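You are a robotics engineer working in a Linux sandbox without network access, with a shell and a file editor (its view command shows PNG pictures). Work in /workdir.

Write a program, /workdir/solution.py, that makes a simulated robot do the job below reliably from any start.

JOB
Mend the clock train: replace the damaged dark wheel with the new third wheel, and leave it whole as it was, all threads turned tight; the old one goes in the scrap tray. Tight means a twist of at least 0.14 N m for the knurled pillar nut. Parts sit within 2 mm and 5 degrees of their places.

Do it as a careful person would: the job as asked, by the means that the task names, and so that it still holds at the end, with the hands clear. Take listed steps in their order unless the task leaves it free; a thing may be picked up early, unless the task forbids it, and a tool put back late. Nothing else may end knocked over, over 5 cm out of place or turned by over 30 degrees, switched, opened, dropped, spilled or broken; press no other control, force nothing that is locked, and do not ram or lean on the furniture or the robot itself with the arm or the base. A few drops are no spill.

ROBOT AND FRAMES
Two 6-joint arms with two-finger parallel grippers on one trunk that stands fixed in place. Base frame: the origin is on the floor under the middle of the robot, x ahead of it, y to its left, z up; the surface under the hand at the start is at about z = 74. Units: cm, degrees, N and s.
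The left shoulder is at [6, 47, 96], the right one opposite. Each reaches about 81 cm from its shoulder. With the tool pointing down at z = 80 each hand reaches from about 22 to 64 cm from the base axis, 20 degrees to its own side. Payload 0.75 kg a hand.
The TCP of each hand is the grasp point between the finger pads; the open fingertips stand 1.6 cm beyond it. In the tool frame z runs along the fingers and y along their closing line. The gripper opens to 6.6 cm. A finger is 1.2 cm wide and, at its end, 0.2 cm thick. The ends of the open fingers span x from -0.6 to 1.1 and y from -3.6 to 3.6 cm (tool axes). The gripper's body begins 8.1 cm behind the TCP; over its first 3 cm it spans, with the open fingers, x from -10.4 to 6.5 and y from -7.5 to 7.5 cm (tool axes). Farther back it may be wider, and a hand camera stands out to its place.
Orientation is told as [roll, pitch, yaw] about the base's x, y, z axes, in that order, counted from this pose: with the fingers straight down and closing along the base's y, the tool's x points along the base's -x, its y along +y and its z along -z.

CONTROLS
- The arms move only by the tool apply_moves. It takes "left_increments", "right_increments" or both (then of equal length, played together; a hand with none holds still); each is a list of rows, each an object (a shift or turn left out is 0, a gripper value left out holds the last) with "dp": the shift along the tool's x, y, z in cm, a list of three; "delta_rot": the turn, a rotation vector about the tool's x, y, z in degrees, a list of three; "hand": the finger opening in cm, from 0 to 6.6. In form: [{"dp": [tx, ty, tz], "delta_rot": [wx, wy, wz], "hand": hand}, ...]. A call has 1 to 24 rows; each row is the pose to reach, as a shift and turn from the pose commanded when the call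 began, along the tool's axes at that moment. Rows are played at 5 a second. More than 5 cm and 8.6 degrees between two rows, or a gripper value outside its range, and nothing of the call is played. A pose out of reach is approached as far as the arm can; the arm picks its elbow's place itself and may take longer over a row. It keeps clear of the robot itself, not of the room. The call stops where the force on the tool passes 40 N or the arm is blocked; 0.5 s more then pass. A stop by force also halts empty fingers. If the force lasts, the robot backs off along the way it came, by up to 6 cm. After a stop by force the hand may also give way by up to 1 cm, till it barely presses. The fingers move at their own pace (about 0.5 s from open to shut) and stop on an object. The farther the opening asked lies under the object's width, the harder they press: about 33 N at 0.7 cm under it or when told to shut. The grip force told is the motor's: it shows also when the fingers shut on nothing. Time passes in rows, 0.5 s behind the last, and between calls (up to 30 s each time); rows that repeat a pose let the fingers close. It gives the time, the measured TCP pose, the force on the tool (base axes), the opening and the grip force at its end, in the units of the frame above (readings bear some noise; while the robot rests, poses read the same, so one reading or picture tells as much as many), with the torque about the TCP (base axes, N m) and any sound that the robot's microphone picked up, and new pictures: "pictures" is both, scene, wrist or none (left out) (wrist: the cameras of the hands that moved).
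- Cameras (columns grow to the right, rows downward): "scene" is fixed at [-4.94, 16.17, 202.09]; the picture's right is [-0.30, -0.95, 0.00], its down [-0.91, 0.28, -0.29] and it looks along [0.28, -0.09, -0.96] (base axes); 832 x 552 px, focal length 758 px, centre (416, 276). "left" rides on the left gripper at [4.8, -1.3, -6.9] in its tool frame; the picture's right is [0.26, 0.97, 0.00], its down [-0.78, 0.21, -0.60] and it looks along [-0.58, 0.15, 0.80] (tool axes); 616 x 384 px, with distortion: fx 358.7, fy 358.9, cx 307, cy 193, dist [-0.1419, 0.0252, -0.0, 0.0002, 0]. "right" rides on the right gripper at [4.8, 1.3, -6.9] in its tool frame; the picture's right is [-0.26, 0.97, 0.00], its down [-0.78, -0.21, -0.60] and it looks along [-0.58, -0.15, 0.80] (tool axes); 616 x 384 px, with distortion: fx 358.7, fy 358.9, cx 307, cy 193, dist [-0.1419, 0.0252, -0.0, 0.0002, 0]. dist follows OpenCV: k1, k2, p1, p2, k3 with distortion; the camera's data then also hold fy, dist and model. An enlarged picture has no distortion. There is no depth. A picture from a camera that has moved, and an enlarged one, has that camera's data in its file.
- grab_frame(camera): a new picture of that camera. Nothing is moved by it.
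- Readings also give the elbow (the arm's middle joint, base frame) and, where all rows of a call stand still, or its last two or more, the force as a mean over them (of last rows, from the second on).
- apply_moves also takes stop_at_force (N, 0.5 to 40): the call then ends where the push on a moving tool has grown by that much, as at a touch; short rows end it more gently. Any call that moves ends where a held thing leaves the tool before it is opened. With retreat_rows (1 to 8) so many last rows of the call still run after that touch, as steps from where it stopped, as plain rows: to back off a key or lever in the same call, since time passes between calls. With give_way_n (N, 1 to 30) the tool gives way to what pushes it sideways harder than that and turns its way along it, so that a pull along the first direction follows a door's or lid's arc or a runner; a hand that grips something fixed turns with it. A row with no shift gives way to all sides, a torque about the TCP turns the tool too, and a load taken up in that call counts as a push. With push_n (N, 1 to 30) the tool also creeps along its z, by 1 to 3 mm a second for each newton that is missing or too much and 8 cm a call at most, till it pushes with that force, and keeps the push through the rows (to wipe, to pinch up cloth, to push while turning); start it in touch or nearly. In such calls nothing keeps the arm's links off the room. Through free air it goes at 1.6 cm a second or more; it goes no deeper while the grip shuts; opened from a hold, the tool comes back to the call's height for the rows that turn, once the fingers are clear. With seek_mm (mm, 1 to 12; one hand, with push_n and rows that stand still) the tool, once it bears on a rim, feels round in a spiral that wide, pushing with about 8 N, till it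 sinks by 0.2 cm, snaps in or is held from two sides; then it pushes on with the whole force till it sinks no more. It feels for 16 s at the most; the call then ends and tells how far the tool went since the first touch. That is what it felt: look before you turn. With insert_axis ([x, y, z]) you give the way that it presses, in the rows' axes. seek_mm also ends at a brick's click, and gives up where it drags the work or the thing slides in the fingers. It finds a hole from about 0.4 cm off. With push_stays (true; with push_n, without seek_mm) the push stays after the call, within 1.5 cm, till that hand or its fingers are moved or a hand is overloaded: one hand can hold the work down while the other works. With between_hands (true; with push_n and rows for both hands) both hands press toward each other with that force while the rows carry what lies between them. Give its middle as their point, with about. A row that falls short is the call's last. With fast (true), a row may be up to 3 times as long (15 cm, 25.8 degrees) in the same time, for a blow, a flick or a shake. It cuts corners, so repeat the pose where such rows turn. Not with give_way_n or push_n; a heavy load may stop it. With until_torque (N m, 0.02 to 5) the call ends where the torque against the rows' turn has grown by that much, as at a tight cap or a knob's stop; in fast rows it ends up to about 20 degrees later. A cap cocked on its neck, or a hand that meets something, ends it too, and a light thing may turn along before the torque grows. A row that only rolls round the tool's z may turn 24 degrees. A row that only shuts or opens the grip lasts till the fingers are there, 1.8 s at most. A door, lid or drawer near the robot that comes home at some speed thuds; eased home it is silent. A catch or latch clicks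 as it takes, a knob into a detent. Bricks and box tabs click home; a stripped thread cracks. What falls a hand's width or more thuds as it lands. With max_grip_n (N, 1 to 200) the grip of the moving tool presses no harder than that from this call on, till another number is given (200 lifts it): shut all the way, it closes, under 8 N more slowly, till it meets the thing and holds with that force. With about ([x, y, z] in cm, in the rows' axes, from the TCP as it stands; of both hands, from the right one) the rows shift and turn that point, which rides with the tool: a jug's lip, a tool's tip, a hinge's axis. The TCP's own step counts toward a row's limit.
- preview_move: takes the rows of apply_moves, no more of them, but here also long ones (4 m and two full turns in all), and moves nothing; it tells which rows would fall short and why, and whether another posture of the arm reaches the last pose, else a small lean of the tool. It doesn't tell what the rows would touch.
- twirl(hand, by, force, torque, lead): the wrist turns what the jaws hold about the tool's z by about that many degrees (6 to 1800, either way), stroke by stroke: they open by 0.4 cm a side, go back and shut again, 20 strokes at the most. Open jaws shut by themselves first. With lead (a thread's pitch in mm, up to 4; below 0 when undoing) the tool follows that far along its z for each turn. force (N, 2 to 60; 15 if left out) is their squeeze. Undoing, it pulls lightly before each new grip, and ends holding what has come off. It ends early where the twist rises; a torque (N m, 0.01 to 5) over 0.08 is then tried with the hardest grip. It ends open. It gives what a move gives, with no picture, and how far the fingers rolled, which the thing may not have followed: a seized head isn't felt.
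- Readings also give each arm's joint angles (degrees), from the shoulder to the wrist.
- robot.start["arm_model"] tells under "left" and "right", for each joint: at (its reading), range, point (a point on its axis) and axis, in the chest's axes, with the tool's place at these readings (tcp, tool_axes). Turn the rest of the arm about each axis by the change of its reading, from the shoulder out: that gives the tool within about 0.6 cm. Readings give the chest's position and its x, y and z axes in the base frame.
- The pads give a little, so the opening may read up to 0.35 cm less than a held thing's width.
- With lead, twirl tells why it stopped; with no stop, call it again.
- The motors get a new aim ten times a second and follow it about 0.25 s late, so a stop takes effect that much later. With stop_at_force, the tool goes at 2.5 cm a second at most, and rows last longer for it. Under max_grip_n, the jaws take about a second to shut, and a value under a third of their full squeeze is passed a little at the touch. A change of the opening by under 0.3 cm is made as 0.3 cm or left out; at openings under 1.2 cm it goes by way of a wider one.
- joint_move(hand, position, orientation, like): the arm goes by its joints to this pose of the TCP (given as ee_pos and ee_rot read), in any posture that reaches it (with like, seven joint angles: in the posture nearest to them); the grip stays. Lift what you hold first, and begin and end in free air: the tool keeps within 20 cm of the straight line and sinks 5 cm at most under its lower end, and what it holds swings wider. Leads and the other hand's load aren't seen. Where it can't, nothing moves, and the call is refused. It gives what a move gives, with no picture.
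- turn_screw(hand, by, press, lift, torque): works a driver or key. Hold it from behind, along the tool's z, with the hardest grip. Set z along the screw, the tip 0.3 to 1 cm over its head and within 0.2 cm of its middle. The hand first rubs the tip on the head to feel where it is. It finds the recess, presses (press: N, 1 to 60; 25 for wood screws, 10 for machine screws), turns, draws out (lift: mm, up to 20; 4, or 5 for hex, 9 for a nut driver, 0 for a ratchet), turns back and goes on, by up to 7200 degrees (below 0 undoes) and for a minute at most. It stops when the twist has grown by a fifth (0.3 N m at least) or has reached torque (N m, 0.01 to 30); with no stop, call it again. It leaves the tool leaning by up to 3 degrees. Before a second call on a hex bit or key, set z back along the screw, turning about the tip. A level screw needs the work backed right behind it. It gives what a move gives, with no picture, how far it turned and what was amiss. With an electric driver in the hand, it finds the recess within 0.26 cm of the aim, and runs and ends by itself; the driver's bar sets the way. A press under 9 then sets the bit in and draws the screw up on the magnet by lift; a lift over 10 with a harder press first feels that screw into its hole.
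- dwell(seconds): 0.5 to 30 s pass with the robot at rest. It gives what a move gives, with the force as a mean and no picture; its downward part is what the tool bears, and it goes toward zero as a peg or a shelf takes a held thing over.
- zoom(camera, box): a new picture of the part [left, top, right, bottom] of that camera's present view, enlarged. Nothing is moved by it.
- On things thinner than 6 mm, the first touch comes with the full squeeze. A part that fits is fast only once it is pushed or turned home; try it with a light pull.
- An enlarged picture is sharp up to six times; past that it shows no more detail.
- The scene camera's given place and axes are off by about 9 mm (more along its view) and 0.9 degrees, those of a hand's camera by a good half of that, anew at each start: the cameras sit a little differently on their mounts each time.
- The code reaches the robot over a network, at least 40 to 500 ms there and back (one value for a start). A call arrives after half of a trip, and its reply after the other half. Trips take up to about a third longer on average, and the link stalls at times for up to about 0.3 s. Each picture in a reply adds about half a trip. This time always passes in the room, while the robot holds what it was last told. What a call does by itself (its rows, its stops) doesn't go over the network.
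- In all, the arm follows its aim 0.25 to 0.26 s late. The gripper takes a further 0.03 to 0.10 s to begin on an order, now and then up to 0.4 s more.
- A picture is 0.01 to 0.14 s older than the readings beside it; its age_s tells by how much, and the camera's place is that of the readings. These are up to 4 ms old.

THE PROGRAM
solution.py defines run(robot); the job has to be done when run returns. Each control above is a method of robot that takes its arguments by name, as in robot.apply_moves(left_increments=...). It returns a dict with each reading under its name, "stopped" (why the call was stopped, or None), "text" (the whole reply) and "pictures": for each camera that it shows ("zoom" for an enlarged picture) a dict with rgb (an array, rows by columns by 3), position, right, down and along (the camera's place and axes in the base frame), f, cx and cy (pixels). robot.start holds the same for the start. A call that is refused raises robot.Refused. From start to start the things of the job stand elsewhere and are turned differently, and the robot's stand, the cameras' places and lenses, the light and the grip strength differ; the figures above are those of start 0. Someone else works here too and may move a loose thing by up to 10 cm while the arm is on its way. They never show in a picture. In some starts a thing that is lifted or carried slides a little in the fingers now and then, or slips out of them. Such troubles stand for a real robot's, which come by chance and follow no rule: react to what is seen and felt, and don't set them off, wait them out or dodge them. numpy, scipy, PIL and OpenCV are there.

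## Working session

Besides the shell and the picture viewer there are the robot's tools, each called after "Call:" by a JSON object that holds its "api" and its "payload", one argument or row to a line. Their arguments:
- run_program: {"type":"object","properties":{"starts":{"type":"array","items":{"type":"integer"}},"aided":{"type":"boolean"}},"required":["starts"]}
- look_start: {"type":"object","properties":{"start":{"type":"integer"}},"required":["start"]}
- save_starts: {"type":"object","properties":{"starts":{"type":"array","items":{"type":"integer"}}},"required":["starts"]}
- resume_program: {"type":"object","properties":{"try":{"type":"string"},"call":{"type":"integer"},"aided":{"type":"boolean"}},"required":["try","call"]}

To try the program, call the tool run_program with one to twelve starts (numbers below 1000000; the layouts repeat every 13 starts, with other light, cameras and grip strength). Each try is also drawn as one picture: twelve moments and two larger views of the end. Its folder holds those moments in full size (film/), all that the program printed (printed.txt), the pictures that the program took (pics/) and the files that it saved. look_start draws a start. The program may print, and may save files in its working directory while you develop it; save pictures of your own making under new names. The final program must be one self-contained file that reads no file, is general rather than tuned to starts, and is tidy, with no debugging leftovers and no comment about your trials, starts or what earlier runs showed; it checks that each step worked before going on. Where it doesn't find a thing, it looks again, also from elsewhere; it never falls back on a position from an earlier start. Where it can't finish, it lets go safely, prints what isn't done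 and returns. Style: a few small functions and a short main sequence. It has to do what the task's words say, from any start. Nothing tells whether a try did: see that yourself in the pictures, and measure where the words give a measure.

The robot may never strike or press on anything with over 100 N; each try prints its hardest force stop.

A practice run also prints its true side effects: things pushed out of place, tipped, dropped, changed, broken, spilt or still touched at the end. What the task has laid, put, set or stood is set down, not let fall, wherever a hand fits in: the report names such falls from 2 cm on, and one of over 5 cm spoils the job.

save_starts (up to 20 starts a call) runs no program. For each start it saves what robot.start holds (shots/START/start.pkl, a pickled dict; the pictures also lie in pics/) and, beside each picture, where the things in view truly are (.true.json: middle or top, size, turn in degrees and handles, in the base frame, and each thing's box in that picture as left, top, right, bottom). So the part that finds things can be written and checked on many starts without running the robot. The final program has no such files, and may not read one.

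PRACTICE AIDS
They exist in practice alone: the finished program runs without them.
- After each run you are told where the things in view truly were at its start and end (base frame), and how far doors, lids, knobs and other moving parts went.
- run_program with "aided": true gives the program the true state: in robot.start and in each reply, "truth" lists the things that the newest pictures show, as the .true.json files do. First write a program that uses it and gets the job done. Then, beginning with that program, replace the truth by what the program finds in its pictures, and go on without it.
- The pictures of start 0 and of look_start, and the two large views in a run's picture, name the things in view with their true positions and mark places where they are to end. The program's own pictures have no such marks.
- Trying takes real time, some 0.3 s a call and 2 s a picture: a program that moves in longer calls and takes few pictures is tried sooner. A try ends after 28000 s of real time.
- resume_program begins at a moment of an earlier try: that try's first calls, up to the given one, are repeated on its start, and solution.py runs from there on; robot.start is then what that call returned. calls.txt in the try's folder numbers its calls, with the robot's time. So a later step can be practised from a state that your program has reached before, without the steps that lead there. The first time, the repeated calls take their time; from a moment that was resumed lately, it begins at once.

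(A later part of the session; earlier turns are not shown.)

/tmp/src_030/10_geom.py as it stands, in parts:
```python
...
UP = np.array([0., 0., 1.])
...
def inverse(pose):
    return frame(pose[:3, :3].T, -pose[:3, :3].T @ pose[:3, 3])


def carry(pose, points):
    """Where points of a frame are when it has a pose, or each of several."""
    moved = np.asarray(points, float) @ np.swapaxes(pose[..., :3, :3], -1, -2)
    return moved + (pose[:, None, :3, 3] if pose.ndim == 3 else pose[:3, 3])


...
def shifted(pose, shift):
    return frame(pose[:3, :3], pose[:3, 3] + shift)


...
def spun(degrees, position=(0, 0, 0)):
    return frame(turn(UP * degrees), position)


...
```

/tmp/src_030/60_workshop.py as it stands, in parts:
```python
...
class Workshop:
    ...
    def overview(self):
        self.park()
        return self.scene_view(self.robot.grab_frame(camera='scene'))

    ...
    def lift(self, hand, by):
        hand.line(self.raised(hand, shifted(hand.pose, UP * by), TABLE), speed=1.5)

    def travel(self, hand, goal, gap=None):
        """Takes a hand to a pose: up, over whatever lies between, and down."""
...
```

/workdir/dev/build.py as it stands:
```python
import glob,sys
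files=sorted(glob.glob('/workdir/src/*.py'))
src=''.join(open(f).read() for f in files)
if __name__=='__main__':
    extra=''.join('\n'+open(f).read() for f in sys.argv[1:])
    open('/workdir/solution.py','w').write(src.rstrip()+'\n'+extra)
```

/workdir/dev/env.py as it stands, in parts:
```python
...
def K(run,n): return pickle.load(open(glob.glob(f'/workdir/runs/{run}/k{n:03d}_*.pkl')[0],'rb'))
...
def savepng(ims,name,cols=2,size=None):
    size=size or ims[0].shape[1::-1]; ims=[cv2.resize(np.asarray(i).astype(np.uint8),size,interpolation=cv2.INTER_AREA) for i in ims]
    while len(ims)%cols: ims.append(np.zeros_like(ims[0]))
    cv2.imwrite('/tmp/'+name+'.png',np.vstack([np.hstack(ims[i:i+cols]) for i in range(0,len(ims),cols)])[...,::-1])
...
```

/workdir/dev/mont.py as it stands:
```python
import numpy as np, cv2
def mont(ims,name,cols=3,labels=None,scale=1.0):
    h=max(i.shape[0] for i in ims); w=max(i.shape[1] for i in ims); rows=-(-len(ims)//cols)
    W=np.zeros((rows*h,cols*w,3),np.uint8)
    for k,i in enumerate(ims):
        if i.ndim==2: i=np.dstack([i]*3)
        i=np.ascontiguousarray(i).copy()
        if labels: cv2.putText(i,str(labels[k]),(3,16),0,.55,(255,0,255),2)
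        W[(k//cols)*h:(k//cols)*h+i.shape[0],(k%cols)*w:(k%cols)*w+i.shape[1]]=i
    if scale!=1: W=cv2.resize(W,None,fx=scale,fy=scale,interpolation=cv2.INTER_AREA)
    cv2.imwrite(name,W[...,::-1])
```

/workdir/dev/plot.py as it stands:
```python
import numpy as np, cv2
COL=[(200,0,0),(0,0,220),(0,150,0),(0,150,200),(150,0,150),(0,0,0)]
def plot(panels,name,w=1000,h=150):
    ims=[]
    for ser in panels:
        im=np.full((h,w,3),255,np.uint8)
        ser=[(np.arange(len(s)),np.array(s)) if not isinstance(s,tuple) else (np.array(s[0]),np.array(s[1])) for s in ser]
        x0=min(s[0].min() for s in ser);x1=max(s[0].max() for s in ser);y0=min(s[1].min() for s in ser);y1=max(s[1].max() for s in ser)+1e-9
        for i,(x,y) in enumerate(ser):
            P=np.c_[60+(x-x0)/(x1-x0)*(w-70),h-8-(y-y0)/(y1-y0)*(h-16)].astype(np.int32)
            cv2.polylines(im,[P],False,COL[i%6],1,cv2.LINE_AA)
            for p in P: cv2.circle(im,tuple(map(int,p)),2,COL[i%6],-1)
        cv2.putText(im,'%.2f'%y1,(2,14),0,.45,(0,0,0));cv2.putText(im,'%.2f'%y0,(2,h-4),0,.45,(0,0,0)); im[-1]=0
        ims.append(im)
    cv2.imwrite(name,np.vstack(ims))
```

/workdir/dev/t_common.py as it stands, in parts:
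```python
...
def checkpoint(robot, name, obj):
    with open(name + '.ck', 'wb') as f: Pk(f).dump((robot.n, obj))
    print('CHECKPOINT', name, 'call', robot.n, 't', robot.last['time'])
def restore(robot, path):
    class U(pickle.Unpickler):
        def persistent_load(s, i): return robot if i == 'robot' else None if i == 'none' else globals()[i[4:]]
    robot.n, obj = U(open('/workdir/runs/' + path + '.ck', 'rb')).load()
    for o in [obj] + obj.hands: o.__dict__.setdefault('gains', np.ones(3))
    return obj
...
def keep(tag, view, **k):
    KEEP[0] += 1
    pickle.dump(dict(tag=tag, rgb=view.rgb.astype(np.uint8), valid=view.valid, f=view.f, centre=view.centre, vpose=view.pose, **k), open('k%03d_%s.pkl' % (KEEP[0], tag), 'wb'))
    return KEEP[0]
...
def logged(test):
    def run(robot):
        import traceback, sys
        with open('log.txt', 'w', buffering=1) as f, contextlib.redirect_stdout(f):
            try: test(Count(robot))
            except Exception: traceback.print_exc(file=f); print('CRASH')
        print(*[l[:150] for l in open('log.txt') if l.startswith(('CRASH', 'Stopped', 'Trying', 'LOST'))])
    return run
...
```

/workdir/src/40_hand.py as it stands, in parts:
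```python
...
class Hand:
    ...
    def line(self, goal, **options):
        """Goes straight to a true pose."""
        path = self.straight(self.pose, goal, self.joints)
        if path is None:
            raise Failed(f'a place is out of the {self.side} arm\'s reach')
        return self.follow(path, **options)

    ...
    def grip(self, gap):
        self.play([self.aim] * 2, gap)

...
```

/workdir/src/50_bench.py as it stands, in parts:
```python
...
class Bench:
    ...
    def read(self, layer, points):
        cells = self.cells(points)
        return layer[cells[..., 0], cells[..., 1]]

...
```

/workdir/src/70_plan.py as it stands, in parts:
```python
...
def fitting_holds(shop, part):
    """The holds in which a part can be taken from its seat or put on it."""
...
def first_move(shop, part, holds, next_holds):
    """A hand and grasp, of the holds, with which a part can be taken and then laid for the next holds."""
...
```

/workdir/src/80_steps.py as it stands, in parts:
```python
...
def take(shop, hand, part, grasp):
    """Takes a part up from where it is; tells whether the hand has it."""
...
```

```bash
cd /workdir; sed -n '/sight k58/,$p' runs/031_start47/log.txt | cut -c1-150 | head -50; cat > /tmp/a.py <<'E'
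exec(open('/workdir/dev/env.py').read())
r='031_start47'
ims=[K(r,n)['rgb'] for n in (57,58,60,63)]
for n in (57,58,60,63):
    print(n,[(t['name'],t['centre'],t['tilt']) for t in K(r,n)['truth'] if t['name']=='third wheel'])
savepng(ims,'a',2,(600,372))
E
python3 /tmp/a.py
```

```text
  sight k58 r t 490.6 True [-0.02 -0.02  0.09  0.08  0.03 -0.09] sup 0.92 n 219 sd [0.06 0.05 0.06]
  spot k59 new wheel False [43.46 -6.54 76.99] az 157 tilt 37 sup 0.09 n 16 cpu 0.6
  sight k60 r t 499.9 True [ 0.09 -0.02 -0.15 -0.09 -0.33  0.02] sup 0.72 n 53 sd [0.07 0.08 0.1 ]
  spot k61 new wheel False [45.01 -2.8  76.16] az 73 tilt 124 sup 0.19 n 28 cpu 0.6
  spot k62 new wheel True [45.18 -2.28 75.81] az 83 tilt 61 sup 0.89 n 121 cpu 0.6
  rest l spare 1.25 [42.  -7.  75.8] tool tilt 33 slack 7.9 cpu 0.1
  sight k63 l t 521.2 True [ 0.01  0.45 -0.06  0.02 -0.05  0.35] sup 0.77 n 240 sd [0.06 0.05 0.08]
  spot k64 new wheel False [45.47 -2.26 76.54] az 93 tilt 49 sup 0.17 n 38 cpu 0.6
  spot k65 new wheel True [45.19 -2.28 75.76] az 83 tilt 61 sup 0.88 n 119 cpu 0.6
  rest l spare 1.25 [42.  -7.  75.8] tool tilt 33 slack 7.9 cpu 0.1
  sight k66 l t 537.9 True [ 0.03  0.01  0.01 -0.02  0.03  0.  ] sup 0.78 n 256 sd [0.05 0.04 0.06]
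  spot k67 new wheel False [45.51 -2.43 76.42] az 92 tilt 45 sup 0.16 n 35 cpu 0.6
  spot k68 new wheel True [45.19 -2.28 75.78] az 83 tilt 61 sup 0.87 n 118 cpu 0.6
  rest l spare 1.25 [42.  -7.  75.8] tool tilt 33 slack 7.9 cpu 0.1
  sight k69 l t 553.9 True [ 0.01 -0.02 -0.    0.03  0.04 -0.03] sup 0.75 n 256 sd [0.05 0.04 0.06]
  spot k70 new wheel False [45.46 -1.88 75.59] az -40 tilt 57 sup 0.19 n 28 cpu 0.6
  spot k71 new wheel True [45.03 -2.28 76.3 ] az 83 tilt 61 sup 0.87 n 117 cpu 0.6
  rest l spare 1.25 [42.  -7.  75.8] tool tilt 33 slack 7.9 cpu 0.0
  sight k72 l t 570.3 True [-0.01  0.   -0.01  0.01  0.05 -0.01] sup 0.77 n 258 sd [0.05 0.04 0.06]
  spot k73 new wheel False [45.36 -1.55 75.83] az -40 tilt 59 sup 0.15 n 22 cpu 0.6
  spot k74 new wheel True [45.01 -2.28 76.35] az 83 tilt 61 sup 0.91 n 123 cpu 0.5
  rest l spare 1.25 [42.  -7.  75.8] tool tilt 33 slack 7.9 cpu 0.0
  sight k75 l t 586.5 True [ 0.01  0.    0.01 -0.   -0.02  0.04] sup 0.77 n 256 sd [0.05 0.04 0.06]
  spot k76 new wheel False [46.92 -1.69 75.92] az 132 tilt 58 sup 0.14 n 27 cpu 0.6
  spot k77 new wheel True [45.02 -2.28 76.31] az 83 tilt 61 sup 0.87 n 117 cpu 0.6
Stopped: the new wheel could not be picked up. Not done: fit the new wheel, fit the escape wheel, fit the train bridge, fit the second pillar nut, fit
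57 [('third wheel', [41.1, -6.0, 79.5], 61)]
58 [('third wheel', [43.6, -1.4, 75.8], 59)]
60 [('third wheel', [44.3, -1.4, 75.8], 59)]
63 [('third wheel', [44.3, -1.4, 75.8], 59)]
```

View /tmp/a.png

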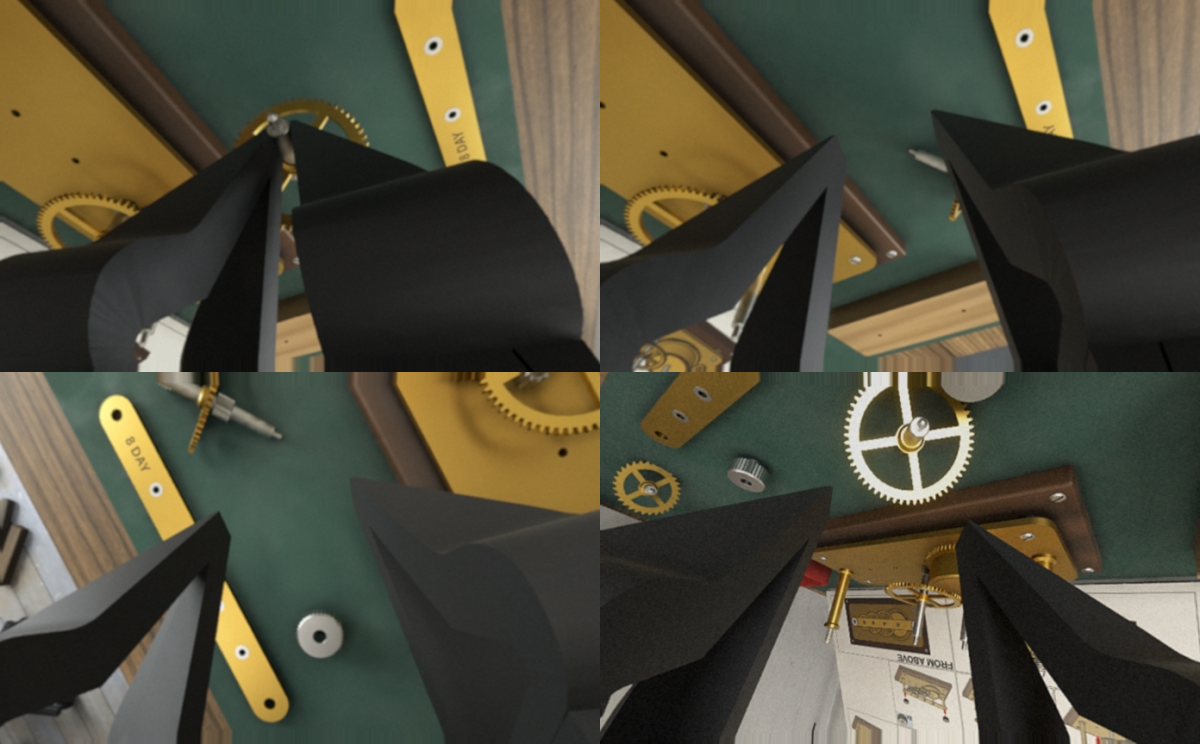

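```bash
cd /workdir; sed -n '/Trying again/,$p' runs/031_start54/log.txt | cut -c1-150 | head -20;  sed -n '/Trying again/,$p' runs/031_start43/log.txt | grep -v "spot k.* False" | cut -c1-150 | head; python3 - <<'E'
from PIL import Image
import glob
a=Image.open(sorted(glob.glob('/workdir/runs/031_start54/film/*'))[-1]); b=Image.open(sorted(glob.glob('/workdir/runs/031_start43/film/*'))[-1]); print(a.size)
w,h=a.size; c=Image.new('RGB',(2*w,h)); c.paste(a,(0,0)); c.paste(b,(w,0)); c.thumbnail((1400,700)); c.save('/tmp/a.png')
E
```

```text
Trying again: the train bridge slipped out of the fingers.
  spot k19 train bridge True [41.75 -9.09 74.15] az -133 tilt 0 sup 0.77 n 214 cpu 0.5
Stopped: the train bridge cannot be taken from where it is. Not done: take out the train bridge, take out the escape wheel, scrap the damaged wheel, f
Trying again: the second pillar nut slipped out of the fingers.
  rest r spare 1.25 [27.  -7.  74.7] tool tilt 0 slack 15.2 cpu 0.1
  sight k25 r t 276.9 True [-0.04 -0.11 -0.07 -0.67 -0.06 -0.16] sup 0.86 n 275 sd [0.05 0.05 0.03]
  settle True [-0.05 -0.11 -0.03] [-0.06 -0.24 -0.04] dt 0.0
  rest r spare 1.25 [27.  -7.  74.7] tool tilt 0 slack 15.2 cpu 0.1
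  sight k26 r t 286.8 True [-0.03  0.01  0.01  0.05  0.07 -0.01] sup 0.87 n 278 sd [0.05 0.05 0.03]
  settle True [ 0.07  0.   -0.01] [ 0.06  0.14 -0.16] dt 0.0
  rest r spare 1.25 [27.  -7.  74.7] tool tilt 0 slack 15.2 cpu 0.1
  sight k27 r t 297.1 True [ 0.01 -0.    0.   -0.03 -0.05  0.  ] sup 0.86 n 269 sd [0.05 0.05 0.03]
  settle True [ 0.08  0.02 -0.03] [-0.11  0.06  0.05] dt 0.0
(640, 400)
```

View /tmp/a.png

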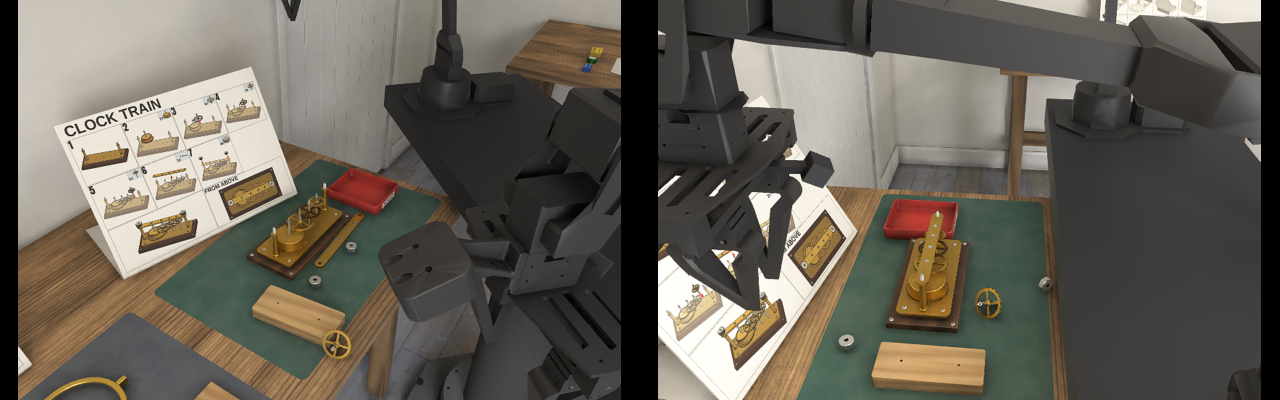

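```bash
cd /workdir; grep CHECKPOINT runs/031_start44/log.txt | head -3; cat > dev/t12.py <<'E'
def test(robot):
    n = int(open('/workdir/dev/count.txt').read()); open('/workdir/dev/count.txt', 'w').write(str(n + 1))
    rng = np.random.default_rng(n); w = restore(robot, '031_start44/take_out1'); M = w.movement.pose
    for part in (w.parts[0], w.parts[1], w.parts[2]):
        for _ in range(3):
            hand, grasp = first_move(w, part, (fitting_holds if part.fitted else all_holds)(w, part), fitting_holds(w, part))
            was = part.pose
            if take(w, hand, part, grasp): break
        if isinstance(part, Nut):
            share = rng.uniform(0, 1); goal = shifted(part.seat, UP * 3.5 + share * (was - part.seat)[:3, 3] * [1, 1, 0])
            w.travel(hand, shifted(hand.pose, (goal - hand.pose @ hand.hold)[:3, 3])); hand.grip(3)
        else:
            side = [0, 1, 2, 3, 4, 5, 6, 1.5, 3.5, 5.5][n % 10]
            hand.line(shifted(hand.pose, UP * 1.5 - M[:3, 1] * side * np.sign(M[:2, 1] @ M[:2, 3]))); hand.grip(3)
        print('LOST', part.name, 'from', carry(inverse(M), (hand.pose @ hand.hold)[:3, 3])); hand.part = None
        w.lift(hand, 3)
    view = w.overview(); keep('over', view, truth=robot.truth)
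    for t in robot.truth:
        if 'centre' in t and (any(k in t['name'] for k in ('nut', 'bridge')) or 'wheel' in t['name'] and t['tilt'] > 1 and t['centre'][2] > 77):
            print('LOST ->', t['name'][-10:], carry(inverse(M), carry(robot.W, t['centre'])) if 0 else carry(inverse(spun(-90, (38.5, -6, 74))), t['centre']), 'yaw', t['yaw'], 'tilt', t['tilt'])
    checkpoint(robot, 'dropped', w)
run = logged(test)
E
echo 0 > dev/count.txt; python3 dev/build.py dev/t_common.py dev/t12.py
```

```text
CHECKPOINT take_out0 call 61 t 132.9
CHECKPOINT take_out1 call 98 t 230.0
CHECKPOINT take_out2 call 120 t 263.8
```

```bash
cd /workdir && ls && wc -l src/*.py && cat dev/t12.py && cat dev/count.txt
```

```text
dev
pics
runs
shots
solution.py
src
src_old
start0
  108 src/10_geom.py
  303 src/20_vision.py
  113 src/30_shapes.py
  342 src/40_hand.py
  254 src/50_bench.py
  186 src/60_workshop.py
  126 src/70_plan.py
  327 src/80_steps.py
   81 src/90_main.py
 1840 total
def test(robot):
    n = int(open('/workdir/dev/count.txt').read()); open('/workdir/dev/count.txt', 'w').write(str(n + 1))
    rng = np.random.default_rng(n); w = restore(robot, '031_start44/take_out1'); M = w.movement.pose
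    for part in (w.parts[0], w.parts[1], w.parts[2]):
        for _ in range(3):
            hand, grasp = first_move(w, part, (fitting_holds if part.fitted else all_holds)(w, part), fitting_holds(w, part))
            was = part.pose
            if take(w, hand, part, grasp): break
        if isinstance(part, Nut):
            share = rng.uniform(0, 1); goal = shifted(part.seat, UP * 3.5 + share * (was - part.seat)[:3, 3] * [1, 1, 0])
            w.travel(hand, shifted(hand.pose, (goal - hand.pose @ hand.hold)[:3, 3])); hand.grip(3)
        else:
            side = [0, 1, 2, 3, 4, 5, 6, 1.5, 3.5, 5.5][n % 10]
            hand.line(shifted(hand.pose, UP * 1.5 - M[:3, 1] * side * np.sign(M[:2, 1] @ M[:2, 3]))); hand.grip(3)
        print('LOST', part.name, 'from', carry(inverse(M), (hand.pose @ hand.hold)[:3, 3])); hand.part = None
        w.lift(hand, 3)
    view = w.overview(); keep('over', view, truth=robot.truth)
    for t in robot.truth:
        if 'centre' in t and (any(k in t['name'] for k in ('nut', 'bridge')) or 'wheel' in t['name'] and t['tilt'] > 1 and t['centre'][2] > 77):
            print('LOST ->', t['name'][-10:], carry(inverse(M), carry(robot.W, t['centre'])) if 0 else carry(inverse(spun(-90, (38.5, -6, 74))), t['centre']), 'yaw', t['yaw'], 'tilt', t['tilt'])
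    checkpoint(robot, 'dropped', w)
run = logged(test)
0
```

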